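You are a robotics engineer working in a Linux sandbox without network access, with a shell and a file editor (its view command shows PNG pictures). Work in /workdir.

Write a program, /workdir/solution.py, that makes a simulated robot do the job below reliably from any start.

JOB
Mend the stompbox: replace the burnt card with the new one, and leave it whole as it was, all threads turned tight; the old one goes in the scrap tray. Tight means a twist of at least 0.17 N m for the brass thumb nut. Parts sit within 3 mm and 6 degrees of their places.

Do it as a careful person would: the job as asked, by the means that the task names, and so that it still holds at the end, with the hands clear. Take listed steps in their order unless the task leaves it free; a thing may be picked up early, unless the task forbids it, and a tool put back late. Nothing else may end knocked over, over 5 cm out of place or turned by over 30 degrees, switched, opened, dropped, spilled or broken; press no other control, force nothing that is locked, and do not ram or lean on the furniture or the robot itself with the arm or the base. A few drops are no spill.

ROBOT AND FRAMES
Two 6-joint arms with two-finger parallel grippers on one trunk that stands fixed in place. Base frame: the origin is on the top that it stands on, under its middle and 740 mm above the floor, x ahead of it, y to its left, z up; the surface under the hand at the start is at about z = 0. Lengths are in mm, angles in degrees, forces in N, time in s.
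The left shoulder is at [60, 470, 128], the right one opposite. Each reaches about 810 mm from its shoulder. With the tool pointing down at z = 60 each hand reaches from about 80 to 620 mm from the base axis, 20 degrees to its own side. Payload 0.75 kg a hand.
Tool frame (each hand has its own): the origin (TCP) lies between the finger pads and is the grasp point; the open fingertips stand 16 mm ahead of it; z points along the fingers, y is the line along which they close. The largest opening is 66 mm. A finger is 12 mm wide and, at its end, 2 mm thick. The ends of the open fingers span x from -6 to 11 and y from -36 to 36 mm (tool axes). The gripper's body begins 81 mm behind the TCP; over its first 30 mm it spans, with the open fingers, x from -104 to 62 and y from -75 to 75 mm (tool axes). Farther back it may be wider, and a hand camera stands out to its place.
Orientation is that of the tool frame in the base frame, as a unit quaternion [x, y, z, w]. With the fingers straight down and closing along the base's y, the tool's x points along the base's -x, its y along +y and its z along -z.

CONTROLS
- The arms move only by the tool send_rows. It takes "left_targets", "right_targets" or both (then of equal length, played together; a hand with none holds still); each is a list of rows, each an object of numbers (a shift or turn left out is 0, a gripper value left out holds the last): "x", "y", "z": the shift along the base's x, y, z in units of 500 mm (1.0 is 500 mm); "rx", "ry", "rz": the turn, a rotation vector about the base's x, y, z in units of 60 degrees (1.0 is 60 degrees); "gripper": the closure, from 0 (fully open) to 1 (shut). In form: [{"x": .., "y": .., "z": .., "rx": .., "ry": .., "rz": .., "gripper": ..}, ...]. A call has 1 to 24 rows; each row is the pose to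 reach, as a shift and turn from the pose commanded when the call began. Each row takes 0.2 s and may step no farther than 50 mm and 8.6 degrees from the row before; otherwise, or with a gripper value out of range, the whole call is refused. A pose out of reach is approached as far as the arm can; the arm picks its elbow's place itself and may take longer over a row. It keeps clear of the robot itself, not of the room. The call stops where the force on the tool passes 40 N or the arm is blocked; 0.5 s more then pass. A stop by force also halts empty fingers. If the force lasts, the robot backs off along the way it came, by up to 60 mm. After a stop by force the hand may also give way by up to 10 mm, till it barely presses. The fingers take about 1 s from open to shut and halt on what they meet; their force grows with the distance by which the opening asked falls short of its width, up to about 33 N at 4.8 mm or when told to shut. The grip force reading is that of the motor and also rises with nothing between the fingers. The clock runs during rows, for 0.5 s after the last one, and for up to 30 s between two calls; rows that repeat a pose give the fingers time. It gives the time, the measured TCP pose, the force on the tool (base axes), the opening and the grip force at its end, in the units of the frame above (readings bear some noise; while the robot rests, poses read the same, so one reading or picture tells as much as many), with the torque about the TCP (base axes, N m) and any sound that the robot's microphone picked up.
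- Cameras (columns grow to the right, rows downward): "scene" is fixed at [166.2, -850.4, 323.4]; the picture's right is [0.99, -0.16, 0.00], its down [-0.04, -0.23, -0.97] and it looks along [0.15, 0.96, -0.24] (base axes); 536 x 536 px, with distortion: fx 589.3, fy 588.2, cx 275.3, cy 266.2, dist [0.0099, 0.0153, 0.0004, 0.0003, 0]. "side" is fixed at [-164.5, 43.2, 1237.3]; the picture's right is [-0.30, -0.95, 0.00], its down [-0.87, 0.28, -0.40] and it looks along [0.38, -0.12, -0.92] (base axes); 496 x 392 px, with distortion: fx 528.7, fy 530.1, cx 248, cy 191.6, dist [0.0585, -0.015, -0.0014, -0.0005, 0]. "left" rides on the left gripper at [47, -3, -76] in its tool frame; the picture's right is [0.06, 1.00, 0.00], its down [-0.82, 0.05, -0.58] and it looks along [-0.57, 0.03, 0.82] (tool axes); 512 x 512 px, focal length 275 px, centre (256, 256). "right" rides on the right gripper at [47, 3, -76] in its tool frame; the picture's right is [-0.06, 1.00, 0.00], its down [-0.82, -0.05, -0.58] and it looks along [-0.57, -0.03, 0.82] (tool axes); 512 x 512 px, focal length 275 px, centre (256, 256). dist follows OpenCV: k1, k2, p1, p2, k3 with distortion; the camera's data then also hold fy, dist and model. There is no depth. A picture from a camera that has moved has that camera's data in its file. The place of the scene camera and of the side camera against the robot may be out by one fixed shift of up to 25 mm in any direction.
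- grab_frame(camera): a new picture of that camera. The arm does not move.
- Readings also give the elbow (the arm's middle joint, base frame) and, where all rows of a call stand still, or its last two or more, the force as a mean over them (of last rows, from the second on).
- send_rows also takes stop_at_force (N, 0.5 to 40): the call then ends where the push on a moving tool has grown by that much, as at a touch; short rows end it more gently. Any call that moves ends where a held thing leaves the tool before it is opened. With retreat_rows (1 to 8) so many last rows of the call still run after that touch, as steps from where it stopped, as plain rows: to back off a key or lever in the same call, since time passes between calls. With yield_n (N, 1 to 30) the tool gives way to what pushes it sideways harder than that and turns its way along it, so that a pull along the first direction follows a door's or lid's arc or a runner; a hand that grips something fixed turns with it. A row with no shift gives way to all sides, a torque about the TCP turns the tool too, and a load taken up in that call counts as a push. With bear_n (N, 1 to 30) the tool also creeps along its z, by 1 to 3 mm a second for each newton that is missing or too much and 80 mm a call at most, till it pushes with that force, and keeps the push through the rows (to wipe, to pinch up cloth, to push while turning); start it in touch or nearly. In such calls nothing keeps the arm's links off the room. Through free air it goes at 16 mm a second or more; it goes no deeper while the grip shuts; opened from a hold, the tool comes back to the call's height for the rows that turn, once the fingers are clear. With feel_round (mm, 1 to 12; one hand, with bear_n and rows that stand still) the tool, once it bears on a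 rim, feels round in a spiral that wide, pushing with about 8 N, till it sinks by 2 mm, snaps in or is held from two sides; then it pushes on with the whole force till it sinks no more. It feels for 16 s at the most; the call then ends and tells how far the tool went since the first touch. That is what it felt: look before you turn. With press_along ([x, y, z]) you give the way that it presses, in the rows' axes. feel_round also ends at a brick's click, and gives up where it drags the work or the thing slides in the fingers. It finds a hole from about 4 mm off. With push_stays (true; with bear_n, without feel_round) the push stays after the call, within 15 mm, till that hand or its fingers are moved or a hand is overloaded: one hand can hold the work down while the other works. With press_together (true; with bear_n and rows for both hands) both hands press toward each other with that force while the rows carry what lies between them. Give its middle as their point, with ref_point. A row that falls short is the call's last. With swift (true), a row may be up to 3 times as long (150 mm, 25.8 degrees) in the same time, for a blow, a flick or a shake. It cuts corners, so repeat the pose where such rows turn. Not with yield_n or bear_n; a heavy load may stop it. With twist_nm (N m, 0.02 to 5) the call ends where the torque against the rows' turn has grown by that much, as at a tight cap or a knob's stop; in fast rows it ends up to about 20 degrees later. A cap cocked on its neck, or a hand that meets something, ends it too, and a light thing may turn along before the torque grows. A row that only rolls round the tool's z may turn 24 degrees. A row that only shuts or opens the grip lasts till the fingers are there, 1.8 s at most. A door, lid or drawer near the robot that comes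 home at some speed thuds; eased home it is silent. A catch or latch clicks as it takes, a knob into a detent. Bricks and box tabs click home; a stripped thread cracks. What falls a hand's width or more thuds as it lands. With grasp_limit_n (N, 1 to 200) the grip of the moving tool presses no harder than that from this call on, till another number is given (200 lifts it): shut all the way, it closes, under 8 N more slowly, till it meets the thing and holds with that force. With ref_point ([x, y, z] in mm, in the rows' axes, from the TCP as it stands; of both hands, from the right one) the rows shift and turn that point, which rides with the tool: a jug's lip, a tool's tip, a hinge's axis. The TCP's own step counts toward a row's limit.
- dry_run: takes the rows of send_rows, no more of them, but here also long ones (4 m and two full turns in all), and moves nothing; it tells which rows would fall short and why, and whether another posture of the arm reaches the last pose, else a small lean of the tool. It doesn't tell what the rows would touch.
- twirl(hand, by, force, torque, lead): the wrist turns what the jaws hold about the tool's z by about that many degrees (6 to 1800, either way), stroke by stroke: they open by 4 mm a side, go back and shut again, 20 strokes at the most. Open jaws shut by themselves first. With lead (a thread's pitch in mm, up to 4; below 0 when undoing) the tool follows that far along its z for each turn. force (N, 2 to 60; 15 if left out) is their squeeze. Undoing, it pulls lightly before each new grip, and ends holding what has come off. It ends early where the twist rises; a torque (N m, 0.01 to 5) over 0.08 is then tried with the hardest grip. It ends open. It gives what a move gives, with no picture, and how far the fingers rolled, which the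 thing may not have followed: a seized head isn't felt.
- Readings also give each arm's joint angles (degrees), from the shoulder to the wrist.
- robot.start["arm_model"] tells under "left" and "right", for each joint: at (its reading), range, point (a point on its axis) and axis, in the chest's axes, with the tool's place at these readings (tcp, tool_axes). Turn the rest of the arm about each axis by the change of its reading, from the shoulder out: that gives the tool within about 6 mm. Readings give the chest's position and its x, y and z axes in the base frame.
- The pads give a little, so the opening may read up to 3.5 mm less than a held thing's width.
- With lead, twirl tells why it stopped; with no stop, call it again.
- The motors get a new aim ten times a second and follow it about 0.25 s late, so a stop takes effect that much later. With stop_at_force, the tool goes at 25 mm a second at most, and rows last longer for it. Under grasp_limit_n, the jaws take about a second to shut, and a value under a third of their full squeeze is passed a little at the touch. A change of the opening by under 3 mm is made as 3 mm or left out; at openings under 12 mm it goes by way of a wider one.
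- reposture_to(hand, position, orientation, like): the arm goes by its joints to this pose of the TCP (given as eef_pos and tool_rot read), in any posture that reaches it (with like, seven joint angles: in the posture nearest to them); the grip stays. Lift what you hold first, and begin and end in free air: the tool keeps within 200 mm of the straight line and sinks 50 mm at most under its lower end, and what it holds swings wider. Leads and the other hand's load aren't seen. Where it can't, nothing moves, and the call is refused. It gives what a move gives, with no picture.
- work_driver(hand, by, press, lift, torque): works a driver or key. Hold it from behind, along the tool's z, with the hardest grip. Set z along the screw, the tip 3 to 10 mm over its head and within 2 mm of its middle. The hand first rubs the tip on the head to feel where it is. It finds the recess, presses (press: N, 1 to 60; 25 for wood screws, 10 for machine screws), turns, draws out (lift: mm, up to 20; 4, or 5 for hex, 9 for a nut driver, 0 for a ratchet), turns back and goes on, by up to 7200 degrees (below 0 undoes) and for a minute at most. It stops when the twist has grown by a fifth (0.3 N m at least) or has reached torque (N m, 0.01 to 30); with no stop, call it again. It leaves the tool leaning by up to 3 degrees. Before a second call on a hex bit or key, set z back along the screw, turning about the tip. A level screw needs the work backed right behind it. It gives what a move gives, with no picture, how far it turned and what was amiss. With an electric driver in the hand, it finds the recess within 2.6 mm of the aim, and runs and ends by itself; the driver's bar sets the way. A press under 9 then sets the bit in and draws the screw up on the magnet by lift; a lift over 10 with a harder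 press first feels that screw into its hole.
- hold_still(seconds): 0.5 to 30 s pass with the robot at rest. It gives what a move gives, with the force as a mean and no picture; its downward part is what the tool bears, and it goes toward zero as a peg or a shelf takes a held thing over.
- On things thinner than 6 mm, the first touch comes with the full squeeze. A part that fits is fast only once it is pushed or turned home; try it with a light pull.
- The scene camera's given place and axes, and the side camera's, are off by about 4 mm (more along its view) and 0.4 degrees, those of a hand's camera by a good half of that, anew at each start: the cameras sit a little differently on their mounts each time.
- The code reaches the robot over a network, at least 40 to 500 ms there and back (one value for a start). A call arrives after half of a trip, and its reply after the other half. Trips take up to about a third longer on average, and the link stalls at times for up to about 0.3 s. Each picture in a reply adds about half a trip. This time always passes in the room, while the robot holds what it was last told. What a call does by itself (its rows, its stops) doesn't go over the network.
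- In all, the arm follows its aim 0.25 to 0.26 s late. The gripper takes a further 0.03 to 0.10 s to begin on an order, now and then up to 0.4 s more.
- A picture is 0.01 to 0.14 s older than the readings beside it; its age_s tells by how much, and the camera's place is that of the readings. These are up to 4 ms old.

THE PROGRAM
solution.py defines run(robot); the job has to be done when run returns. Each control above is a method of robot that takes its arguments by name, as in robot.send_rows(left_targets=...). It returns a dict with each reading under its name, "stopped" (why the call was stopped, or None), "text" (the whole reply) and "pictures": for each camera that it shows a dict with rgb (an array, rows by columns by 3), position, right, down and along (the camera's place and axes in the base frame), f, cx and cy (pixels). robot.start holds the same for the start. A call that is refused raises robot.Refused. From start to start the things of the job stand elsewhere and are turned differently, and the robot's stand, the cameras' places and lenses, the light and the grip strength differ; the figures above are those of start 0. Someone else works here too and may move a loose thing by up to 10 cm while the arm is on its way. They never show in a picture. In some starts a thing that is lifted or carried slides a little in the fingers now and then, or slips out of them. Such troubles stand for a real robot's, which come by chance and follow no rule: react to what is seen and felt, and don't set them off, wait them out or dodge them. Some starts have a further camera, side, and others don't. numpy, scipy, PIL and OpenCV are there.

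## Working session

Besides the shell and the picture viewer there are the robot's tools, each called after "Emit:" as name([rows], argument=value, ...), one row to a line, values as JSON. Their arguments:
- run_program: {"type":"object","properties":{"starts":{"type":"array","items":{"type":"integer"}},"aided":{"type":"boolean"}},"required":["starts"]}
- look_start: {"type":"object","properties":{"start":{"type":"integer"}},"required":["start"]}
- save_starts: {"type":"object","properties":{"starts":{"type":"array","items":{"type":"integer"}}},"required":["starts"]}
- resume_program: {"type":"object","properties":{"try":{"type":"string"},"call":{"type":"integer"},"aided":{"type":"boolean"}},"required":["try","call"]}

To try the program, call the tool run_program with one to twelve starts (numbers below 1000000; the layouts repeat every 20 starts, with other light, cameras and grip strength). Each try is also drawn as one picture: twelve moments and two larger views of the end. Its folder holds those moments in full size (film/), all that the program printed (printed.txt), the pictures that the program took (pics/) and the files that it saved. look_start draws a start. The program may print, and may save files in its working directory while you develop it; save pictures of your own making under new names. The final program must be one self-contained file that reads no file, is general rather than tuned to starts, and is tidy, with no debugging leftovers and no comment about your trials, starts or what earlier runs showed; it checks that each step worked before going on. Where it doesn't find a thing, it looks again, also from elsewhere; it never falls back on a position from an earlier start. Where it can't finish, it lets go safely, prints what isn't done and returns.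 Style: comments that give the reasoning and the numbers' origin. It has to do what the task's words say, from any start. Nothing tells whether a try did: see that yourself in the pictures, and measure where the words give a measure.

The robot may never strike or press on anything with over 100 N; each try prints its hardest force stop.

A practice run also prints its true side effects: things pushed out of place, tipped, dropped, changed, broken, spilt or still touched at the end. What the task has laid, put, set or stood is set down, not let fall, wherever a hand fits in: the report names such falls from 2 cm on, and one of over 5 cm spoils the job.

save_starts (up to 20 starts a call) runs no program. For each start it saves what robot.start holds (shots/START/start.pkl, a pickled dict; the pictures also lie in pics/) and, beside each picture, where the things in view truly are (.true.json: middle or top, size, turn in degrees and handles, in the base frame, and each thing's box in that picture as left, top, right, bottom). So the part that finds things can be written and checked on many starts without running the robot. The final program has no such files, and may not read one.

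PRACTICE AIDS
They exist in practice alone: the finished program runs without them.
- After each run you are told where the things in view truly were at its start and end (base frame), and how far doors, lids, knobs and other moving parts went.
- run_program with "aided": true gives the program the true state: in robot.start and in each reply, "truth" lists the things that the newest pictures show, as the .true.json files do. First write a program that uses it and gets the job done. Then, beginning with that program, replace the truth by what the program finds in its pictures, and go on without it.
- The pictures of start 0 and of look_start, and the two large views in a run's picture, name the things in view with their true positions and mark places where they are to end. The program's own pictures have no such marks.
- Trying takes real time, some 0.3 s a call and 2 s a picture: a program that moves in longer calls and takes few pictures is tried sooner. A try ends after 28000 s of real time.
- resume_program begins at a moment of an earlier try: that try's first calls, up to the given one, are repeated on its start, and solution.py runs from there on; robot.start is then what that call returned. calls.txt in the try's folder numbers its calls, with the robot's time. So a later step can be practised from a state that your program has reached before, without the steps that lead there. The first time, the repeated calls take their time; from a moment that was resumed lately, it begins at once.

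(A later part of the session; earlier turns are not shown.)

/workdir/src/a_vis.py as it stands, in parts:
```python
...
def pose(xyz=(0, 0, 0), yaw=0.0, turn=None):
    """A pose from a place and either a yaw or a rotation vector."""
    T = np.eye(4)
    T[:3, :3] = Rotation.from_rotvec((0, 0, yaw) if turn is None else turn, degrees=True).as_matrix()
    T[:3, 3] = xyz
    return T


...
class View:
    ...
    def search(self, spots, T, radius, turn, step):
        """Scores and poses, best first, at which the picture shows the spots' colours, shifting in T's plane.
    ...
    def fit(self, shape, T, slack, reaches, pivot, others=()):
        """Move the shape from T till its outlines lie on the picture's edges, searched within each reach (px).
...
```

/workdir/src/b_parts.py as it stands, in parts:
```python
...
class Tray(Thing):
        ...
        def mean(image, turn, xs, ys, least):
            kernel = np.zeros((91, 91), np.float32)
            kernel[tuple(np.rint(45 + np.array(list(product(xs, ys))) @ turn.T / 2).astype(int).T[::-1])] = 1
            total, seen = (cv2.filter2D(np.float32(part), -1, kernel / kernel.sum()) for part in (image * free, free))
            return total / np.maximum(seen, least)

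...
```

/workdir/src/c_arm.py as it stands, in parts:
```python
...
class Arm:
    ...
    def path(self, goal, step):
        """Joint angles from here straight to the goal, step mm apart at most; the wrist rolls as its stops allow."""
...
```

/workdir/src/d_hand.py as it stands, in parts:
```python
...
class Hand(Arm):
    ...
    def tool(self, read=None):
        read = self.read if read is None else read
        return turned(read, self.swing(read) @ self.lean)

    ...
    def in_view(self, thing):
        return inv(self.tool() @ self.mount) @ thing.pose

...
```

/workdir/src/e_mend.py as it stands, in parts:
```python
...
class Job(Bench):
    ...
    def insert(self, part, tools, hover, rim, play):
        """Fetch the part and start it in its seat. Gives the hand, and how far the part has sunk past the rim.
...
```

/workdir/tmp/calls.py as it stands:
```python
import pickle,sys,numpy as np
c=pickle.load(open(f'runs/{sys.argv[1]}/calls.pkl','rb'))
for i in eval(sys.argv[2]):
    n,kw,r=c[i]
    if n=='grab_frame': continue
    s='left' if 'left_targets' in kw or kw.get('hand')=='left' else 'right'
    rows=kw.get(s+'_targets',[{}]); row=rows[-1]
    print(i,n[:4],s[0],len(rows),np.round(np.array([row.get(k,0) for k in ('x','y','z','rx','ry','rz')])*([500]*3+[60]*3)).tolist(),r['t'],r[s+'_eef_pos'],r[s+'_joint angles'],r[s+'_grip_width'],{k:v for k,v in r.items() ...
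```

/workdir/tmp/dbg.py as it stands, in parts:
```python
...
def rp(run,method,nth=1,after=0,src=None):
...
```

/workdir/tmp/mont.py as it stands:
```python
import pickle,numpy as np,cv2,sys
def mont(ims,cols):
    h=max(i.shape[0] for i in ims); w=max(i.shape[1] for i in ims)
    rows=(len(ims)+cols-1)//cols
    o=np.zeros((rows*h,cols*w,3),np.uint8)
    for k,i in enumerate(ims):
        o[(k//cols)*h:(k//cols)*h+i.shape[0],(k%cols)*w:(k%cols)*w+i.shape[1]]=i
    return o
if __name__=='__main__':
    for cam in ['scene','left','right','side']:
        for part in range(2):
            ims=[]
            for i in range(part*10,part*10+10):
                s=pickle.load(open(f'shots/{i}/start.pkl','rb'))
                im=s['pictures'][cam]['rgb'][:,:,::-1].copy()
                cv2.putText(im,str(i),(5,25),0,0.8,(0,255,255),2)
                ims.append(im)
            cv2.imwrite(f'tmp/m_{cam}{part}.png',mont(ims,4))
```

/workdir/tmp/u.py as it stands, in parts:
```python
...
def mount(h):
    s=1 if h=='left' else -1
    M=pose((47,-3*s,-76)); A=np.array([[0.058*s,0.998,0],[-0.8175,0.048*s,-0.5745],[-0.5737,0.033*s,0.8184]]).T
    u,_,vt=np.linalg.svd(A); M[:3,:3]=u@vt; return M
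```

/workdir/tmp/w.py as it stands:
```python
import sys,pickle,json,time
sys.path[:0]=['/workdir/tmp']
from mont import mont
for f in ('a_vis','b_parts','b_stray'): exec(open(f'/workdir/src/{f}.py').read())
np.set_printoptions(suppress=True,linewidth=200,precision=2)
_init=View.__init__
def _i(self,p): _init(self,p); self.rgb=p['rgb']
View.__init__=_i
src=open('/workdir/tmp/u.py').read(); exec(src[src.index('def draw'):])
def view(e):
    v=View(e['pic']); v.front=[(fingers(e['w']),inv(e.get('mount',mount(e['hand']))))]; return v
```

```bash
cd /workdir && cat > tmp/pk.py <<'E'
import sys,glob,re,numpy as np
rows={'7':[], '12':[], '10':[]}
for pre in sys.argv[1:]:
  for d in sorted(glob.glob('/workdir/runs/%s*'%pre)):
    try: L=open(d+'/log.txt').read().split('\n')
    except: continue
    cur=None
    for l in L:
        m=re.search(r'rim felt at (\S+) of (\d+) \[(.*)\]',l)
        if m:
            cur=dict(run=d.split('/')[-1],felt=float(m[1]),rim=m[2],first=np.array(m[3].split(),float),pecks=[]); rows[m[2]].append(cur)
        m=re.search(r'peck \[(.*?)\] \[(.*)\]',l)
        if m and cur is not None: cur['pecks'].append(np.array(m[2].split(),float))
for k,v in rows.items():
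    print('rim',k,len(v),'direct',sum(not c['pecks'] for c in v))
    for c in v:
        if len(c['pecks'])>=2:
            p=np.array(c['pecks'])
            print('  ',c['run'],'felt %.1f'%c['felt'],len(p),'last',p[-1,:3].round(1),'z',' '.join('%.1f'%z for z in p[:-1,2]))
    last=np.array([c['pecks'][-1][:2] if c['pecks'] else c['first'][:2] for c in v])
    print('  mean',last.mean(0).round(2),'sd',last.std(0).round(2))
E
python tmp/pk.py 03 04
```

```text
rim 7 48 direct 9
   031_start10 felt 7.3 2 last [0.5 0.2 2.1] z 7.2
   032_start0 felt 6.7 3 last [-0.5  0.2  1.9] z 6.9 7.2
   032_start13 felt 6.8 2 last [0.1 0.1 1.5] z 6.7
   032_start14 felt 6.9 2 last [ 0.8 -0.2  1.8] z 6.7
   032_start17 felt 6.6 2 last [ 0.2 -0.1  2.8] z 6.4
   032_start2 felt 6.7 3 last [ 0.3 -0.7  1.5] z 6.8 6.6
   032_start5 felt 6.8 3 last [-0.1 -0.4  1.8] z 7.0 6.8
   032_start6 felt 6.9 4 last [-0.7 -0.9  1.7] z 6.9 7.0 4.8
   035_start42 felt 6.5 3 last [-0.  -0.3  1.2] z 6.2 4.8
   035_start53 felt 6.1 3 last [ 0.4 -0.3  1.8] z 4.2 6.5
   036_start25 felt 7.0 2 last [-0.6 -0.4  1.8] z 7.0
   037_start26 felt 7.4 3 last [ 0.6 -1.4  3.8] z 8.9 8.9
   039_start21 felt 7.5 4 last [-0.3  0.3  1.8] z 7.1 7.2 7.1
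   040_start36 felt 7.1 2 last [0.2 0.9 2.7] z 7.1
   041_start62 felt 6.6 2 last [ 0.7 -0.1  2.2] z 7.0
   041_start64 felt 7.0 2 last [0.5 0.4 2. ] z 7.1
   041_start66 felt 5.2 3 last [-0.3 -0.2  1.8] z 6.7 6.9
   041_start67 felt 6.9 2 last [0.5 0.1 2.7] z 7.0
   041_start70 felt 6.5 2 last [-0.8 -0.1  2.2] z 6.6
   043_start73 felt 6.4 2 last [-1.   0.2  1.8] z 6.2
   043_start74 felt 7.2 2 last [ 0.4 -0.2  1.9] z 7.4
   043_start75 felt 7.0 2 last [-0.  -0.3  2.1] z 7.2
   043_start77 felt 6.6 3 last [0.9 0.  2.6] z 6.5 6.4
   043_start78 felt 6.5 3 last [-0.3 -0.9  2.2] z 6.6 6.6
   043_start81 felt 7.0 4 last [-0.6 -0.5  1.9] z 7.1 7.0 5.8
   043_start82 felt 6.1 2 last [-0.6  0.3  3.9] z 9.1
  mean [-0.02 -0.15] sd [0.46 0.6 ]
rim 12 52 direct 34
   032_start12 felt 13.2 3 last [ 2.4 -0.6  6.5] z 13.4 12.7
   041_start60 felt 14.0 5 last [-0.  -0.9 11.1] z 12.8 13.5 13.7 14.0
   043_start80 felt 13.6 16 last [-1.3 -3.1 10.9] z 13.7 13.5 13.3 13.7 13.5 13.6 13.7 13.6 13.5 11.8 13.6 12.3 13.3 13.5 13.1
  mean [ 0.12 -0.06] sd [1.31 0.83]
rim 10 100 direct 0
   031_start10 felt 11.6 2 last [ 0.8 -1.9  6.1] z 10.0
   031_start3 felt 9.9 11 last [-0.9 -1.3  5.9] z 9.7 10.0 9.1 9.0 9.9 10.0 9.9 9.8 9.9 9.8
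   032_start12 felt 9.8 2 last [0.6 0.7 6. ] z 9.9
   032_start13 felt 5.4 6 last [ 0.8 -0.   9.5] z 9.7 9.6 9.6 9.6 13.5
   032_start14 felt 7.5 16 last [ 0.9 -0.8  9.8] z 9.9 9.9 9.8 9.8 10.0 9.7 9.9 9.9 9.9 9.8 9.8 9.9 9.9 10.0 10.0
   032_start4 felt 10.4 2 last [-0.5 -0.1  5.9] z 10.1
   032_start6 felt 6.2 16 last [ 1.8 -0.6 10.1] z 10.0 10.0 9.8 9.9 10.0 10.0 9.9 9.9 10.2 9.9 10.0 10.1 9.8 10.1 10.0
   032_start6 felt 11.1 2 last [ 0.2 -0.5  5.9] z 10.1
   032_start6 felt 11.2 2 last [0.7 0.5 5.8] z 10.1
   035_start40 felt 10.6 2 last [ 0.6 -0.2  5.8] z 9.9
   035_start41 felt 13.5 2 last [ 0.  -0.4  6. ] z 9.5
   035_start42 felt 11.2 2 last [-1.2 -0.6  5.6] z 9.3
   035_start53 felt 9.9 2 last [0.5 0.  5.9] z 10.1
   037_start26 felt 5.2 4 last [-0.4 -2.4  2.7] z 10.0 10.0 10.1
   037_start26 felt 6.0 16 last [-0.6 -0.2 12.3] z 9.8 10.0 9.7 10.0 9.9 9.7 9.8 9.7 9.7 10.0 9.8 10.1 9.9 9.7 9.8
   037_start26 felt 4.9 16 last [1.4 1.4 9.9] z 10.2 10.1 10.0 10.0 9.8 9.9 9.8 10.1 10.0 10.0 10.0 9.9 10.0 9.9 10.0
   037_start26 felt 4.7 16 last [0.5 0.7 9.8] z 10.0 10.0 10.0 10.0 10.0 10.2 9.9 10.0 9.9 10.1 10.0 10.0 10.0 10.0 10.0
   037_start26 felt 4.4 16 last [-1.6  0.2  9.4] z 10.1 9.9 9.9 9.8 10.1 9.9 9.8 10.0 9.2 10.1 10.1 10.0 10.0 9.7 9.5
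   039_start24 felt 10.5 2 last [0.4 0.4 5.7] z 9.8
   039_start27 felt 12.7 3 last [-0.8 -0.4  5.8] z 9.6 9.2
   040_start33 felt 10.0 2 last [-0.3  0.2  6. ] z 10.0
   040_start36 felt 7.4 16 last [ 0.8  0.4 13.7] z 9.5 9.3 9.2 9.6 13.5 13.5 13.6 13.5 13.6 13.6 13.0 13.5 13.5 13.5 13.4
   041_start60 felt 11.4 2 last [-0.6 -0.2  6. ] z 10.0
   041_start61 felt 11.6 3 last [-1.4 -1.   5.8] z 9.7 9.7
   041_start62 felt 11.2 3 last [-0.9  0.1  5.9] z 9.3 10.0
   041_start62 felt 10.8 2 last [0.1 0.6 5.8] z 10.3
   041_start63 felt 5.7 16 last [ 1.5 -0.7 14. ] z 9.8 9.8 9.9 9.8 10.1 10.0 10.0 10.0 10.2 13.7 13.6 13.4 13.8 13.9 14.0
   041_start63 felt 5.5 16 last [-1.7  0.   9.8] z 10.0 9.7 9.9 9.8 10.0 9.7 9.7 10.0 10.1 10.0 9.9 9.9 9.8 9.9 9.9
   041_start63 felt 9.3 2 last [-0.5  0.2  5.7] z 8.8
   041_start66 felt 10.5 2 last [ 0.2 -1.   6.1] z 10.3
   041_start67 felt 12.4 2 last [-0.  -0.5  6.2] z 10.0
   041_start69 felt 10.8 2 last [-0.6  0.3  6.1] z 10.3
   041_start70 felt 10.3 2 last [0.6 0.4 5.9] z 10.0
   041_start71 felt 10.1 2 last [ 0.2 -0.   6. ] z 9.4
   043_start73 felt 9.2 3 last [-0.7  0.9  6.1] z 9.8 9.0
   043_start73 felt 11.2 2 last [ 0.6 -0.2  5.9] z 10.0
   043_start75 felt 11.2 2 last [-0.4  0.4  6. ] z 10.1
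   043_start77 felt 12.2 3 last [-0.4  0.6  6. ] z 10.2 9.4
   043_start78 felt 10.8 2 last [-1.1 -1.4  6.3] z 10.2
   043_start79 felt 9.7 3 last [1.1 0.2 5.9] z 10.0 9.9
   043_start80 felt 11.1 16 last [ 1.2  1.1 10.2] z 9.6 10.0 10.1 10.1 10.0 10.1 10.0 10.4 9.9 10.0 9.8 9.9 10.0 9.8 10.2
   043_start83 felt 9.6 5 last [-0.8 -0.1  6. ] z 9.0 9.9 10.1 8.9
   043_start83 felt 10.4 2 last [-0.3 -1.3  6. ] z 9.9
  mean [-0.15  0.1 ] sd [0.7  0.62]
```

```bash
cd /workdir && awk '$1>=150 && $1<=235' runs/043_start81/log.txt | cut -c1-200; python tmp/calls.py 043_start81 "range(196,210)" 2>&1 | cut -c1-220
```

```text
153   #15 r saw thumb nut 0.96 85 at [271.83 -78.21   3.26] -96.1 moved [0.84 0.58 2.74 0.  ] lean [3.33 1.67] spare 154
153 ===== take off the second nut t=292
153 free place cover [210.  50.] -96 worth 684 in box [  -3.3  -183.08]
153 grip left 12 cost 13
158   #16 l saw stompbox 0.98 594 at [399.47  24.51  -0.56] -99.2 moved [ 2.09  8.02 -0.6  -3.15] lean [ 2.49 -0.45] spare 21
160   #17 l saw stompbox 0.98 647 at [398.01  24.81  -0.11] -98.9 moved [-0.08  0.46  0.05  0.24] lean [1.92 0.19] spare 27
160    align [ 0.56  0.53 -2.58  0.08  0.27 -0.05]
165   #18 l saw stompbox 0.97 701 at [398.44  24.82   0.08] -98.7 moved [-0.12  0.45  0.18  0.23] lean [1.89 0.18] spare 32
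165    align [ 0.46  1.42 -0.94  0.03  0.32  0.43]
170 hold cover 51.5
172 carry [(0, 119), (np.int64(6), 119), (np.int64(6), 107), (np.int64(14), 107), (np.int64(14), 95), (np.int64(16), 95), (np.int64(16), 59)] 23
182   #19 held cover 0.96 772 moved [ 0.94 -1.   -0.4   0.01 -0.06 -0.46] at [11.    0.03 36.79] sd [0.07 0.04 0.08 0.26 0.09 0.06]
184    lower [ 0.2 -0.4 -2.4] behind 5.1
185    lower [ 0.5 -0.2 -0.2] behind 5.1
186    lower [ 0.3 -0.4  1.1] behind 5.1
187    lower [-0.2  1.6  1. ] behind 5.1
188    lower [ 0.5 -0.4  1. ] behind 5.1
189    lower [-0.3 -0.4  1.6] behind 5.1
190    lower [ 0.4 -1.5  4.3] behind 5.1
191    lower [ 0.8 -2.   6.7] behind 5.1
195   #20 l saw cover 0.98 579 at [210.45  49.34  -2.19] -96.2 moved [-0.92 -0.75 -0.19 -0.38] lean [1.98 0.16] spare 178
195 ===== take off the cover t=360
195 grip right 18 cost 19
199 tray score 1.00
199   #21 r saw scrap tray 0.00 0 at [ 348.1  -199.88    0.  ] -76.0 moved [  0. -18.  -0.   8.] lean [3.33 1.67] spare 135
201   #22 NOT FOUND stompbox 45 None
203 SETBACK the right hand met something on its way
203 grip right 18 cost 19
205 tray score 1.00
205   #23 r saw scrap tray 0.00 0 at [ 350.04 -199.4     0.  ] -76.0 moved [-0.  2.  0.  0.] lean [3.33 1.67] spare 150
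207   #24 NOT FOUND stompbox 45 None
209   #25 r saw stompbox 0.90 303 at [393.81  27.92   1.65] -97.2 moved [-2.3  -5.14  1.62  1.48] lean [3.33 1.67] spare 8
211   #26 r saw stompbox 0.87 307 at [392.34  26.36  -0.59] -96.6 moved [ 1.5  -0.71 -2.26  0.65] lean [3.42 1.77] spare 16
214   #27 r saw stompbox 0.78 279 at [392.34  27.68  -0.59] -96.0 moved [-0.83 -0.18  0.01  0.6 ] lean [3.51 1.59] spare 30
214    align [ 0.61 -0.75 -3.18 -0.23  0.21  0.3 ]
218   #28 r saw stompbox 0.70 211 at [391.35  27.11  -0.42] -95.6 moved [ 0.73 -0.83  0.14  0.37] lean [3.58 1.59] spare 35
218    align [-0.02 -0.53 -0.58 -0.12  0.21  0.42]
220 hold burnt card 16.6
221    pry 4  [427.9  24.9  47.6] f [-11.2, -14.0, -4.3] tq -0.12 w 16.6 32.8 q6 -36.8 lag -0.07  
222    pry 8  [429.8  25.7  48. ] f [-14.6, -16.5, -6.1] tq -0.10 w 16.6 33.2 q6 -37.4 lag -0.08  
223    pry 12  [432.1  25.9  46.6] f [-15.9, -17.1, -6.5] tq -0.15 w 16.6 32.9 q6 -37.6 lag 0.27  
224 HEARD pop
224    pry 16  [434.2  28.   51.7] f [-10.5, -10.4, -2.2] tq -0.07 w 16.6 32.4 q6 -36.5 lag 0.22 {'heard': 'pop'} 
225 carry [(0, 116), (np.int64(13), 116), (np.int64(13), 80), (np.int64(24), 80), (np.int64(24), 56)] 24
232   #29 held burnt card 0.77 142 moved [ 0.31 -0.55  0.5   0.19 -0.18  0.01] at [10.83  2.   29.42] sd [0.17 0.17 0.29 0.93 0.49 0.31]
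234    lower [-0.1  -0.2   1.18] behind 4.8
235    lower [0.7  1.1  1.26] behind 4.8
196 send l 5 [-2.0, 0.0, 27.0, -0.0, -0.0, -0.0] 361.9 [210.1, 53.0, 100.2] [66.8, 13.0, 0.0, 99.0, 9.1, 57.1, -34.1] 65.9 {"left joints allow a turn about the tool's z of": [140.0, -210.0]}
197 send l 18 [-10.0, 279.0, 94.0, 12.0, 13.0, 96.0] 366.1 [201.0, 330.0, 198.7] [43.2, -30.4, 0.0, 124.0, 1.6, 86.6, 43.2] 65.9 {"left joints allow a turn about the tool's z of": [210.0, -130.0]}
198 send r 11 [168.0, 131.0, -25.0, 0.0, -1.0, -0.0] 368.9 [366.1, -197.7, 168.3] [43.3, 9.6, 0.0, 89.3, -3.4, 79.8, 44.0] 65.9 {"right joints allow a turn about the tool's z of": [130.0, -220.0]}
200 send r 17 [67.0, 218.0, -29.0, 7.0, -16.0, 81.0] 373.1 [435.1, 19.7, 131.4] [50.8, 46.6, 0.0, 37.7, 5.7, 78.5, -31.2] 33.9 {"right joints allow a turn about the tool's z of": [200.0, -140.0]}
202 send r 17 [-38.0, 2.0, 98.0, 16.0, 19.0, -76.0] 378.0 [399.4, 23.1, 239.3] [56.6, 40.4, 0.0, 29.1, -3.5, 87.6, 55.4] 33.9 {"right joints allow a turn about the tool's z of": [120.0, -230.0]}
203 send r 4 [0.0, -1.0, 5.0, 0.0, -0.0, -0.0] 379.4 [400.0, 23.8, 239.3] [56.6, 40.8, 0.0, 28.3, -3.5, 87.9, 55.4] 33.9 {"right joints allow a turn about the tool's z of": [120.0, -230.0]}
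204 send r 11 [-50.0, -221.0, -79.0, -19.0, 12.0, -1.0] 382.2 [346.2, -199.3, 166.3] [45.0, 6.5, 0.0, 93.8, -3.3, 78.2, 45.9] 65.9 {"right joints allow a turn about the tool's z of": [130.0, -220.0]}
206 send r 17 [86.0, 220.0, -29.0, 7.0, -16.0, 81.0] 386.4 [433.1, 19.5, 126.7] [50.8, 46.5, 0.0, 38.7, 6.0, 78.0, -31.5] 33.9 {"right joints allow a turn about the tool's z of": [200.0, -140.0]}
208 send r 18 [-37.0, 2.0, 101.0, 16.0, 18.0, -77.0] 391.3 [400.4, 24.9, 226.3] [56.6, 40.9, 0.0, 30.6, -3.3, 86.6, 55.1] 33.9 {"right joints allow a turn about the tool's z of": [120.0, -230.0]}
```

```bash
cd /workdir && grep -n -B14 -A22 "isn't where it was seen" runs/043_start75/log.txt | cut -c1-200; cat tmp/vs.py; cat tmp/dbg.py
```

```text
40-48 carry [(0, 98), (np.int64(6), 98), (np.int64(6), 86), (np.int64(13), 86), (np.int64(13), 74), (np.int64(15), 74), (np.int64(15), 62), (np.int64(16), 62), (np.int64(16), 50), (np.int64(17), 50), 
41-49 SHORT stopped in row 4 (left hand): the held thing left the tool; the commanded pose is now the measured one {}
42-50 settled  [374.   59.7  97.8] f [-4.0, 7.2, -1.7] tq 0.03 w 0.0 24.1 q6 150.0 lag 0.06  
43-51 SETBACK the thumb nut slipped out of the fingers
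44-54   #7 coarse thumb nut 0.49 [371.22  45.26  51.39] tilt 84
45-56   #8 l saw stompbox 0.95 528 at [315.65  31.31   0.03] -124.3 moved [0.74 2.95 0.1  0.66] lean [-1.77 -2.36] spare 15
46-58   #9 l saw stompbox 0.92 513 at [314.42  32.53  -0.17] -124.6 moved [-0.58 -1.79 -0.22 -0.29] lean [-1.86 -2.43] spare 52
47-60   #10 l saw stompbox 0.95 558 at [314.62  32.08  -0.14] -124.5 moved [ 0.25  1.03 -0.05  0.05] lean [-1.94 -2.21] spare 44
48-60   #10 close thumb nut 0.33 [371.11  45.37  55.91] tilt 91 False
49-60   stray at [373.91  53.13  55.99] tilt 91 room -34 reach 522
50-60   truth  [347.33  45.73 139.97] f [5.9, -7.4, 0.4] tq -0.01 w 66.1 0.1 q6 56.7 lag 0.01  brass thu 367,41,59/165/90 brass thu 311,-40,55/-122/0
51-60 any grip cost 132 25 tilt 33 against 60 squeeze 0
52-63   #11 follow 0.01 [ 6.16 14.52  0.  ]
53-63    exact False
54:63 SETBACK the thumb nut isn't where it was seen
55-66   #12 coarse thumb nut 0.48 [369.76  46.    54.71] tilt 88
56-68   #13 l saw stompbox 0.95 584 at [314.68  31.67   0.11] -124.4 moved [0.29 0.41 0.23 0.16] lean [-1.96 -2.17] spare 19
57-70   #14 l saw stompbox 0.92 525 at [314.49  32.25  -0.09] -124.6 moved [-0.36 -1.24  0.01 -0.19] lean [-1.84 -2.44] spare 52
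58-72   #15 l saw stompbox 0.95 548 at [314.51  32.06  -0.06] -124.5 moved [ 0.17  0.8  -0.03  0.07] lean [-1.92 -2.2 ] spare 43
59-72   #15 close thumb nut 0.29 [370.84  45.31  58.3 ] tilt 97 False
60-72   stray at [373.79  52.94  59.32] tilt 97 room -36 reach 522
61-72   truth  [347.79  46.46 142.92] f [1.0, -2.1, 0.1] tq 0.08 w 66.1 0.1 q6 56.4 lag 0.29  brass thu 367,41,59/165/90 brass thu 311,-40,55/-122/0
62-72 any grip cost 127 25 tilt 29 against 70 squeeze 0
63-75   #16 follow 0.49 [2.21 0.68 0.  ]
64-75    exact False
65-91 hold thumb nut 23.9
66-93   #17 held thumb nut 0.41 15 moved [-0.04 -0.57  0.1   0.   -0.   -0.01] at [11.27 -1.07 17.95] sd [0.38 1.13 0.07 0.68 0.68 0.01]
67-93 park tilt 70.5558867880628 50 left 20.555886826034698
68-93 free place thumb nut [220. 120.] -11 worth 713 in box [ -19.01 -127.68]
69-93 carry [(0, 112), (np.int64(7), 112), (np.int64(7), 100), (np.int64(17), 100), (np.int64(17), 88), (np.int64(20), 88), (np.int64(20), 76), (np.int64(23), 76), (np.int64(23), 64), (np.int64(25), 6
70-107   #18 held thumb nut 0.54 19 moved [-0.09 -0.98  0.86 -0.   -0.01  0.  ] at [11.22 -1.48 18.72] sd [0.39 1.59 0.24 0.69 0.69 0.01]
71-109    lower [-0.5  0.5 -0.1] behind 5.4
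72-110    lower [-0.5  0.2 -0.6] behind 5.4
73-111    lower [1.8 0.  0.7] behind 5.4
74-112    lower [ 0.   0.6 -0.7] behind 5.4
75-113    lower [0.9 0.  1.7] behind 5.4
76-114    lower [ 1.3 -1.3  4. ] behind 5.4
from w import *
SH={'thumb nut':NUT_WHOLE,'cover':COVER,'new card':NEW_CARD,'burnt card':BURNT_CARD}
ims=[]; sz=int(sys.argv[3]) if len(sys.argv)>3 else 300
for run,ks in eval(sys.argv[1]):
    L=pickle.load(open('/workdir/runs/%s/log.pkl'%run,'rb'))
    for k in ks:
        e=L[k]; v=view(e); im=v.rgb[...,::-1].copy()
        for j,(n,T) in enumerate(e.get('stray',[])):
            eye=inv(T)[:3,3]
            for s in SH[n]:
                fc=s.normals@eye>s.offsets; m=fc[s.faces[:,0]]|fc[s.faces[:,1]]
                if len(s.low)==20: m&=np.arange(60)<40
                for a,b in zip(s.starts[m],s.ends[m]):
                    p,q=[tuple(np.rint(np.clip(v.pixels(apply(T,x)),-3e3,3e3)*8).astype(int)) for x in (a,b)]; cv2.line(im,p,q,[(255,255,0),(0,255,0)][j%2],1,cv2.LINE_AA,3)
        im=cv2.resize(im,(sz,sz),interpolation=cv2.INTER_AREA); cv2.putText(im,'%d'%k,(3,15),0,0.5,(0,255,255),1); ims.append(im)
show(ims,int(sys.argv[2]))
"""rp(run, method, nth): replay a run offline with the solution of that run until the nth call of a Bench method; gives (job,args)."""
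import sys,os,pickle,numpy as np
def rp(run,method,nth=1,after=0,src=None):
    os.makedirs('/tmp/rp',exist_ok=True); os.chdir('/tmp/rp')
    G={'__name__':'sol'}; exec(open(src or '/workdir/runs/%s/solution.py'%run).read(),G)
    class Refused(Exception): pass
    class Stop(BaseException): pass
    class Dummy:
        start=None
    Dummy.Refused=Refused
    R=G['Rec'](Dummy(),run,10**6); G['ROBOT'][0]=R; got=[]; cls=G['Job']; orig=getattr(cls,method); cnt=[0]
    def hook(self,*a,**k):
        if R.k>after:
            cnt[0]+=1
            if cnt[0]==nth: got.append((self,a)); raise Stop
        return orig(self,*a,**k)
    setattr(cls,method,hook); cls.withdraw=lambda self:None
    try: G['_run'](R)
    except Stop: pass
    setattr(cls,method,orig)
    return G,got[0][0],got[0][1]
```

```bash
cd /workdir/tmp && python vs.py "[('043_start81',[22,24,25,26,27,28])]" 3 420; cat w.py | head -40
```

```text
import sys,pickle,json,time
sys.path[:0]=['/workdir/tmp']
from mont import mont
for f in ('a_vis','b_parts','b_stray'): exec(open(f'/workdir/src/{f}.py').read())
np.set_printoptions(suppress=True,linewidth=200,precision=2)
_init=View.__init__
def _i(self,p): _init(self,p); self.rgb=p['rgb']
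View.__init__=_i
src=open('/workdir/tmp/u.py').read(); exec(src[src.index('def draw'):])
def view(e):
    v=View(e['pic']); v.front=[(fingers(e['w']),inv(e.get('mount',mount(e['hand']))))]; return v
```

View /workdir/tmp/v.png

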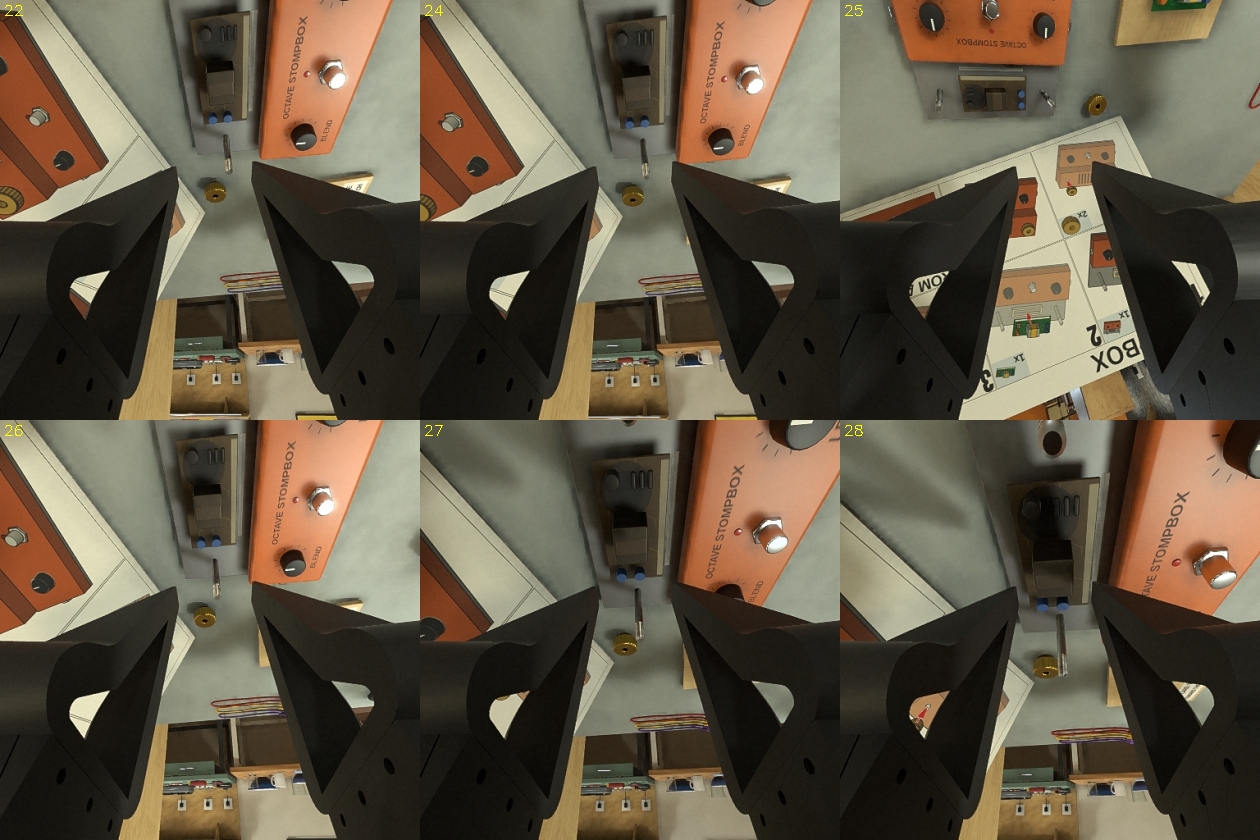

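```bash
cd /workdir/tmp && cat > t70.py <<'E'
import sys; sys.path.insert(0,'/workdir/tmp')
from dbg import *
G,job,args=rp('043_start81','look_round',1,190)
hand,thing=args
view=hand.view; T=hand.in_view(thing)
np.set_printoptions(suppress=True,precision=2,linewidth=200)
def sh(tag,fit):
    W=hand.tool()@hand.mount@fit.T
    print(tag,'%.2f'%fit.share,fit.count,W[:3,3],'%.1f'%G['yaw_of'](W),G['righting'](W),fit.spread)
print('prior',thing.pose[:3,3],G['yaw_of'](thing.pose))
sh('direct',thing.fit(view,T,(6,4,2)))
sh('direct wide',thing.fit(view,T,(12,8,5,3,2)))
sh('direct wider',thing.fit(view,T,(20,12,8,5,3,2)))
step=max(1.5,thing.size/30)
for sc,near in view.search(thing.spots,T,8*step,12,step):
    W=hand.tool()@hand.mount@near
    print('search',sc,W[:3,3],G['yaw_of'](W)); sh('  ',thing.fit(view,near,(12,8,5,3,2)))
for sc,near in view.search(thing.spots,T,45,15,3*step):
    W=hand.tool()@hand.mount@near
    print('wide',sc,W[:3,3],G['yaw_of'](W)); sh('  ',thing.fit(view,near,(12,8,5,3,2)))
print({k:len(v) for k,v in thing.spots.items()})
E
python t70.py; sed -n '/^class View/,$p' ../src/a_vis.py
```

```text
Not done: put the burnt card in the tray; plug in the new card; put the cover back; tighten the first nut; tighten the second nut; see that the burnt card is still in the tray.
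prior [398.54  24.86   0.04] -98.71506703309032
direct 0.23 81 [398.03  22.18   3.7 ] -97.5 [ 0.72  0.89 -0.  ] [0.48 0.66 1.84 1.02 1.1  0.56]
direct wide 0.84 298 [392.7   26.49  -0.72] -96.6 [ 0.24  0.07 -0.  ] [0.28 0.19 0.47 0.36 0.24 0.15]
direct wider 0.84 300 [392.7   26.5   -0.73] -96.6 [ 0.25  0.06 -0.  ] [0.28 0.19 0.47 0.36 0.24 0.15]
search 0.1483085417377327 [396.04  51.67   0.04] -96.7150670330903
   0.34 124 [396.27  49.91   1.32] -96.5 [ 0.7   1.73 -0.  ] [1.23 0.54 2.45 1.78 1.8  1.07]
wide 0.11324527687631605 [388.44  62.03   0.04] -83.7150670330903
   0.37 123 [387.39  48.76 -12.62] -92.6 [ 6.63  2.19 -0.  ] [5.77 1.53 2.92 2.63 2.33 1.46]
{'orange': 70, 'black': 12, 'burnt': 12, 'table': 45}
class View:
    """A picture of a hand's camera. All poses given to it are in the camera's frame.

    front lists what the hand brings into the picture (its fingers and its part), as pairs of shape and pose.
    """

    def __init__(self, picture):
        self.f, self.centre = picture['f'], np.array([picture['cx'], picture['cy']]) - 0.5
        self.size = np.array(picture['rgb'].shape[1::-1])
        self.smooth = cv2.GaussianBlur(picture['rgb'].astype(np.float32), (0, 0), 0.6)
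        self.logs, self.likes = shade_free(cv2.GaussianBlur(self.smooth, (0, 0), 1.2)), {}
        self.read = pose(picture['position'])
        u, _, vt = np.linalg.svd(np.array([picture['right'], picture['down'], picture['along']]).T)
        self.read[:3, :3] = u @ vt
        self.front = []

    def scene(self, things):
        return [(thing.shape, inv(self.pose) @ thing.pose) for thing in things]

    def pixels(self, points):
        return points[..., :2] / np.maximum(points[..., 2:], 1e-3) * self.f + self.centre

    def within(self, pixels, margin):
        return np.all((pixels > margin) & (pixels < self.size - 1 - margin), axis=-1)

    def sample(self, pixels):
        x, y = np.moveaxis(pixels.astype(np.float32), -1, 0)
        return cv2.remap(self.smooth, x, y, cv2.INTER_LINEAR, borderMode=cv2.BORDER_REPLICATE)

    def cast(self, pixels, scene):
        """Depth and colour of the nearest solid of the scene at each pixel."""
        rays = np.c_[(pixels - self.centre) / self.f, np.ones(len(pixels))]
        depth, colour = np.full(len(pixels), 1e6), np.zeros(len(pixels), int)
        for shape, T in scene:
            cast(shape, inv(T)[:3, 3], rays @ T[:3, :3], depth, colour)
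        return depth, colour

    def clear(self):
        """For each pixel, whether the hand leaves it free; the picture's border counts as hidden."""
        x, y = np.meshgrid(np.arange(4, self.size[0], 8), np.arange(4, self.size[1], 8))
        free = (self.cast(np.c_[x.ravel(), y.ravel()], self.front)[0] > 1e5).reshape(x.shape)
        free = cv2.resize(free.astype(np.float32), tuple(map(int, self.size))) > 0.8
        free[[0, -1]] = free[:, [0, -1]] = False
        return free

    def likeness(self, name):
        """For each pixel, how like that colour it is, from 0 to 1."""
        if name not in self.likes:
            # The light's cast changes a hue by about 0.05 and a shadow the brightness by up to 0.4;
            # a sheen pales a colour by up to a third of its distance from the table's grey.
            colour = PALETTE[NAMES.index(name)]
            a, b = (colour - PALETTE[0])[:2]
            vivid = np.hypot(a, b)
            axes = np.array([[a, b, 0], [-b, a, 0], [0, 0, vivid]]) / vivid
            spread = [0.12 + 0.25 * vivid, 0.11, dict(white=0.22, cream=0.22, burnt=0.22, black=0.3).get(name, 0.45)]
            apart = norm((self.logs - colour) @ axes.T / spread, axis=2)
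            self.likes[name] = np.clip(2 - apart, 0, 1)
            if name == 'brass':
                self.likes[name] = np.maximum(self.likes[name], self.likeness('glint'))
        return self.likes[name]

    def search(self, spots, T, radius, turn, step):
        """Scores and poses, best first, at which the picture shows the spots' colours, shifting in T's plane.

        The first colour is the part's own: 'table' and 'black' spots may show any other. Bare table scores below 0.
        """
        free, own = self.clear(), self.likeness(next(iter(spots)))
        votes = {name: np.dstack([0.15 - own if name in ('table', 'black') else self.likeness(name) - 0.45,
                                  np.ones_like(own)]) * free[..., None] for name in spots}
        size = max(norm(points[:, :2], axis=1).max() for points in spots.values())
        shifts = np.mgrid[-radius:radius + 0.1:step, -radius:radius + 0.1:step, 0:1].reshape(3, -1).T @ T[:3, :3].T
        if radius > size:
            shifts = shifts[self.within(self.pixels(T[:3, 3] + shifts), 0)]
        yaws = np.linspace(-turn, turn, 1 + 2 * int(np.ceil(np.radians(turn) * size / step / 1.3)))
        sums = np.zeros((len(yaws), len(shifts), 2))
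        for total, yaw in zip(sums, yaws):
            for name, points in spots.items():
                at = self.pixels((apply(T @ pose(yaw=yaw), points) + shifts[:, None]).astype(np.float32))
                at = np.clip(np.rint(at), 0, self.size - 1).astype(int)
                total += votes[name][at[..., 1], at[..., 0]].sum(axis=1)
        found, best = [], sums[..., 0].max(axis=0)
        while len(found) < 3 and best.max(initial=0) > 0:
            k = best.argmax()
            j = sums[:, k, 0].argmax()
            # The score is the mean over the spots in sight, reckoned as half of them at least.
            score = best[k] / max(sums[j, k, 1], sum(map(len, spots.values())) / 2)
            found.append((score, pose(shifts[k]) @ T @ pose(yaw=yaws[j])))
            best[norm(shifts - shifts[k], axis=1) < size] = 0
        return found

    def outline(self, shape, T, others, reach):
        """Points 3 px apart on the shape's visible outlines, the normal at each and the colour step across it."""
        eye = inv(T)[:3, 3]
        points, along, middles = [np.zeros((0, 3))], [np.zeros((0, 3))], [np.zeros((0, 3))]
        for solid in shape:
            scale = self.f / norm(solid.middle - eye)
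            if solid.colour == UNKNOWN or solid.scope * scale < max(reach - 2, 2.5):
                continue
            facing = solid.normals @ eye > solid.offsets
            rim = facing[solid.faces[:, 0]] != facing[solid.faces[:, 1]]
            a, b = solid.starts[rim], solid.ends[rim]
            length = norm(b - a, axis=1)
            count = np.floor(length * scale / 3 + 0.7).astype(int)
            edge = np.repeat(np.arange(len(a)), count)
            share = (np.arange(len(edge)) - np.repeat(np.cumsum(count) - count, count) + 0.5) / count[edge]
            points.append(a[edge] + share[:, None] * (b - a)[edge])
            along.append((b - a)[edge] / length[edge, None])
            middles.append(np.tile(solid.middle, (len(edge), 1)))
        points, along, middles = np.vstack(points), np.vstack(along), np.vstack(middles)
        seen = apply(T, points)
        at = self.pixels(seen)
        tangent = self.pixels(apply(T, points + 0.1 * along)) - at
        normal = tangent[:, ::-1] * [1, -1] / (norm(tangent, axis=1, keepdims=True) + 1e-9)
        normal *= np.sign(np.sum(normal * (at - self.pixels(apply(T, middles))), axis=1))[:, None]
        keep = self.within(at, 4) & (seen[:, 2] > 20)
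        points, seen, at, normal = points[keep], seen[keep], at[keep], normal[keep]
        # Only a plain step counts: one colour for some 1.5 px on either side, and nothing in front.
        probes = np.vstack([at + s * normal for s in (-0.05, -1.2, 0.3, 1.8)])
        depth, colour = (v.reshape(4, -1) for v in self.cast(probes, [(shape, T), *others, *self.front]))
        step = PALETTE[colour[2]] - PALETTE[colour[0]]
        keep = ((np.minimum(depth[0], depth[2]) > seen[:, 2] - 1.5) & (colour[0] == colour[1])
                & (colour[2] == colour[3]) & np.all(colour != UNKNOWN, axis=0) & (norm(step, axis=1) > 0.12))
        return points[keep], normal[keep], step[keep]

    def edges(self, at, normal, step, reach):
        """How far along its normal each expected edge is found, and how clearly (1: as expected)."""
        s = np.arange(-reach - 2.0, reach + 2.1, 0.5)
        tangent = normal[:, ::-1] * [1, -1]
        line = at[:, None] + s[None, :, None] * normal[:, None]
        rgb = sum(self.sample(line + k * tangent[:, None]) for k in (-1, 0, 1)) / 3
        logs = shade_free(rgb)
        size = norm(step, axis=1)[:, None]
        change = logs[:, 7:-1] - logs[:, 1:-7]
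        match = np.einsum('nsk,nk->ns', change, step) / size
        astray = np.sqrt(np.maximum(np.sum(change ** 2, axis=2) - match ** 2, 0))
        clear = (match - 0.6 * astray) / size
        s = s[4:-4]
        best = np.argmax(np.minimum(clear, 0.6 + 0.2 * clear) * (1 - 0.4 * (s / reach) ** 2), axis=1)
        rows = np.arange(len(at))
        # The log picks the edge but shifts it to the dark side; the mean place of the plain change doesn't.
        window = np.clip(best[:, None] + 4 + np.arange(-4, 5), 0, rgb.shape[1] - 1)
        local = rgb[rows[:, None], window]
        rise = np.maximum(np.einsum('nsk,nk->ns', np.diff(local, axis=1), local[:, -1] - local[:, 0]), 0) ** 2
        return s[best] + rise @ (np.arange(8) * 0.5 - 1.75) / (rise.sum(axis=1) + 1e-9), clear[rows, best]

    def fit(self, shape, T, slack, reaches, pivot, others=()):
        """Move the shape from T till its outlines lie on the picture's edges, searched within each reach (px).

        slack is how far T may be out (mm along and degrees about the shape's axes, at pivot).
        """
        start, moved = T @ pose(pivot), np.zeros(6)
        prior = np.diag(1 / np.square(np.array(slack, float)))
        result = Fit(T)
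        for reach in reaches:
            points, normal, step = self.outline(shape, T, others, reach)
            if len(points) < 12:
                result = Fit(T)
                continue
            at = self.pixels(apply(T, points))
            offset, clear = self.edges(at, normal, step, reach)
            found = at + offset[:, None] * normal
            trust = np.clip((clear - 0.12) / 0.3, 0, 1)
            for scale in np.geomspace(reach / 2, max(reach / 8, 0.4), 5):
                seen = apply(T, points)
                miss = np.sum((found - self.pixels(seen)) * normal, axis=1)
                pull = np.c_[normal, -np.sum(normal * seen[:, :2], axis=1) / seen[:, 2]] * self.f / seen[:, 2:]
                pull = pull @ start[:3, :3]
                lever = (seen - apply(T, pivot)) @ start[:3, :3]
                J = np.c_[pull, np.radians(np.cross(lever, pull))]
                # Neighbours share their errors, so a point counts as 1.5 px of noise.
                weight = trust / (1 + (miss / scale) ** 2) ** 2 / 1.5 ** 2
                H = J.T @ (J * weight[:, None]) + prior
                moved += np.linalg.solve(H, J.T @ (weight * miss) - prior @ moved)
                T = start @ pose(moved[:3], turn=moved[3:]) @ pose(-np.asarray(pivot, float))
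            good = (clear > 0.2) & (np.abs(miss) < 1.0)
            result = Fit(T, good.mean(), int(good.sum()), np.sqrt(np.diag(np.linalg.inv(H))))
            result.dbg = (points, normal, found, trust, miss, good)  #D
        return result
```

```bash
cd /workdir && grep -n -B8 -A26 "RECENTRE" runs/043_start72/log.txt | cut -c1-190 | head -70
```

```text
241-396    wind 0.4
242-398    stroke  [425.6  41.1  72.4] f [5.1, -4.0, 1.4] tq -0.10 w 23.3 33.1 q6 -150.2 lag -0.16  stompbox 386,-12,29/-95/0 brass thu 424,42,58/27/0 brass thu 263,-80,9/141/0
243-399    wind 1.9
244-402    stroke  [427.5  41.1  72.1] f [5.1, -4.9, 0.7] tq -0.16 w 23.3 32.7 q6 -149.7 lag -0.50  stompbox 387,-11,29/-95/0 brass thu 424,42,57/91/0 brass thu 263,-80,9/141/0
245-403    wind 0.0
246-405    stroke  [426.8  41.7  70.6] f [6.6, -6.1, 0.4] tq -0.07 w 22.8 33.0 q6 -150.1 lag -0.43  stompbox 386,-10,29/-95/0 brass thu 424,43,56/155/0 brass thu 263,-80,9/141/0
247-406    wind -0.8
248-408    stroke  [427.   42.9  72.6] f [-8.4, 10.7, -0.3] tq -0.11 w 22.3 33.4 q6 -150.0 lag -0.46  stompbox 386,-9,29/-95/0 brass thu 423,44,56/-140/0 brass thu 263,-80,9/141/0
249:408 RECENTRE [2.1 4.2]
250-415   #56 LOST TRACK stompbox 0.09 34
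251-415   #56 l saw stompbox 0.64 251 at [385.71 -16.73   2.1 ] -93.4 moved [ 3.78 -1.45 -0.09  1.59] lean [4.38 0.35] spare 24
252-415    align [-3.55 -3.31 -0.   -0.18 -0.2   1.53]
253-420   #57 l saw stompbox 0.65 271 at [385.44 -17.16   2.13] -93.5 moved [ 0.58 -0.22  0.09 -0.11] lean [4.42 0.41] spare 24
254-420    align [-3.22 -3.22 -1.18 -0.2   0.09 -0.44]
255-425   #58 l saw stompbox 0.65 262 at [385.36 -17.02   2.15] -93.5 moved [-0.07 -0.08  0.06 -0.01] lean [4.44 0.44] spare 24
256-425    align [-2.55 -3.23 -0.7  -0.42 -0.23 -0.37]
257-430   #59 l saw stompbox 0.65 269 at [385.44 -17.08   2.18] -93.6 moved [ 0.07  0.13  0.01 -0.08] lean [4.42 0.47] spare 24
258-430    align [-2.91 -3.09  0.23 -0.3   0.   -0.45]
259-435   #60 l saw stompbox 0.65 267 at [385.61 -17.07   2.11] -93.6 moved [-0.02  0.2  -0.07 -0.04] lean [4.41 0.48] spare 24
260-435    align [-2.78 -3.07  0.08 -0.2  -0.03 -0.31]
261-435 SETBACK the hand can't be lined up with the stompbox
262-436 grip left 0.0 cost 38
263-439   #61 l saw stompbox 0.95 416 at [385.54  -7.73   1.86] -94.6 moved [-9.34 -0.68 -0.26 -1.04] lean [4.42 0.46] spare 7
264-444   #62 l saw stompbox 0.95 421 at [385.66  -8.98   2.19] -94.2 moved [0.51 0.33 0.08 0.42] lean [4.17 0.27] spare 17
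265-444    align [1.61 3.61 0.7  0.32 0.13 0.71]
266-449   #63 l saw stompbox 0.95 410 at [385.68  -9.23   2.48] -94.2 moved [0.26 0.1  0.28 0.05] lean [4.16 0.3 ] spare 17
267-449    align [ 2.52  1.55  1.03 -0.12 -0.3   0.34]
268-454   #64 l saw stompbox 0.95 354 at [385.7   -9.21   2.32] -93.9 moved [ 0.02  0.15 -0.17  0.25] lean [4.13 0.36] spare 25
269-454    align [ 2.17  1.32  0.1  -0.27 -0.05  0.51]
270-459   #65 l saw stompbox 0.95 360 at [385.9   -9.29   2.15] -93.9 moved [ 0.25  0.   -0.    0.03] lean [4.29 0.36] spare 25
271-459    align [ 2.01  0.76  0.06 -0.18 -0.08  0.23]
272-464   #66 l saw stompbox 0.96 393 at [385.85  -9.07   2.02] -93.9 moved [-0.1  -0.14 -0.03 -0.06] lean [4.37 0.38] spare 24
273-464    align [ 1.1   1.02 -3.19  0.02  0.06  0.  ]
274-469   #67 l saw stompbox 0.95 382 at [386.06  -9.33   2.15] -93.9 moved [0.28 0.14 0.17 0.04] lean [4.43 0.35] spare 25
275-469    align [ 0.76  0.96  1.09  0.09 -0.    0.07]
```

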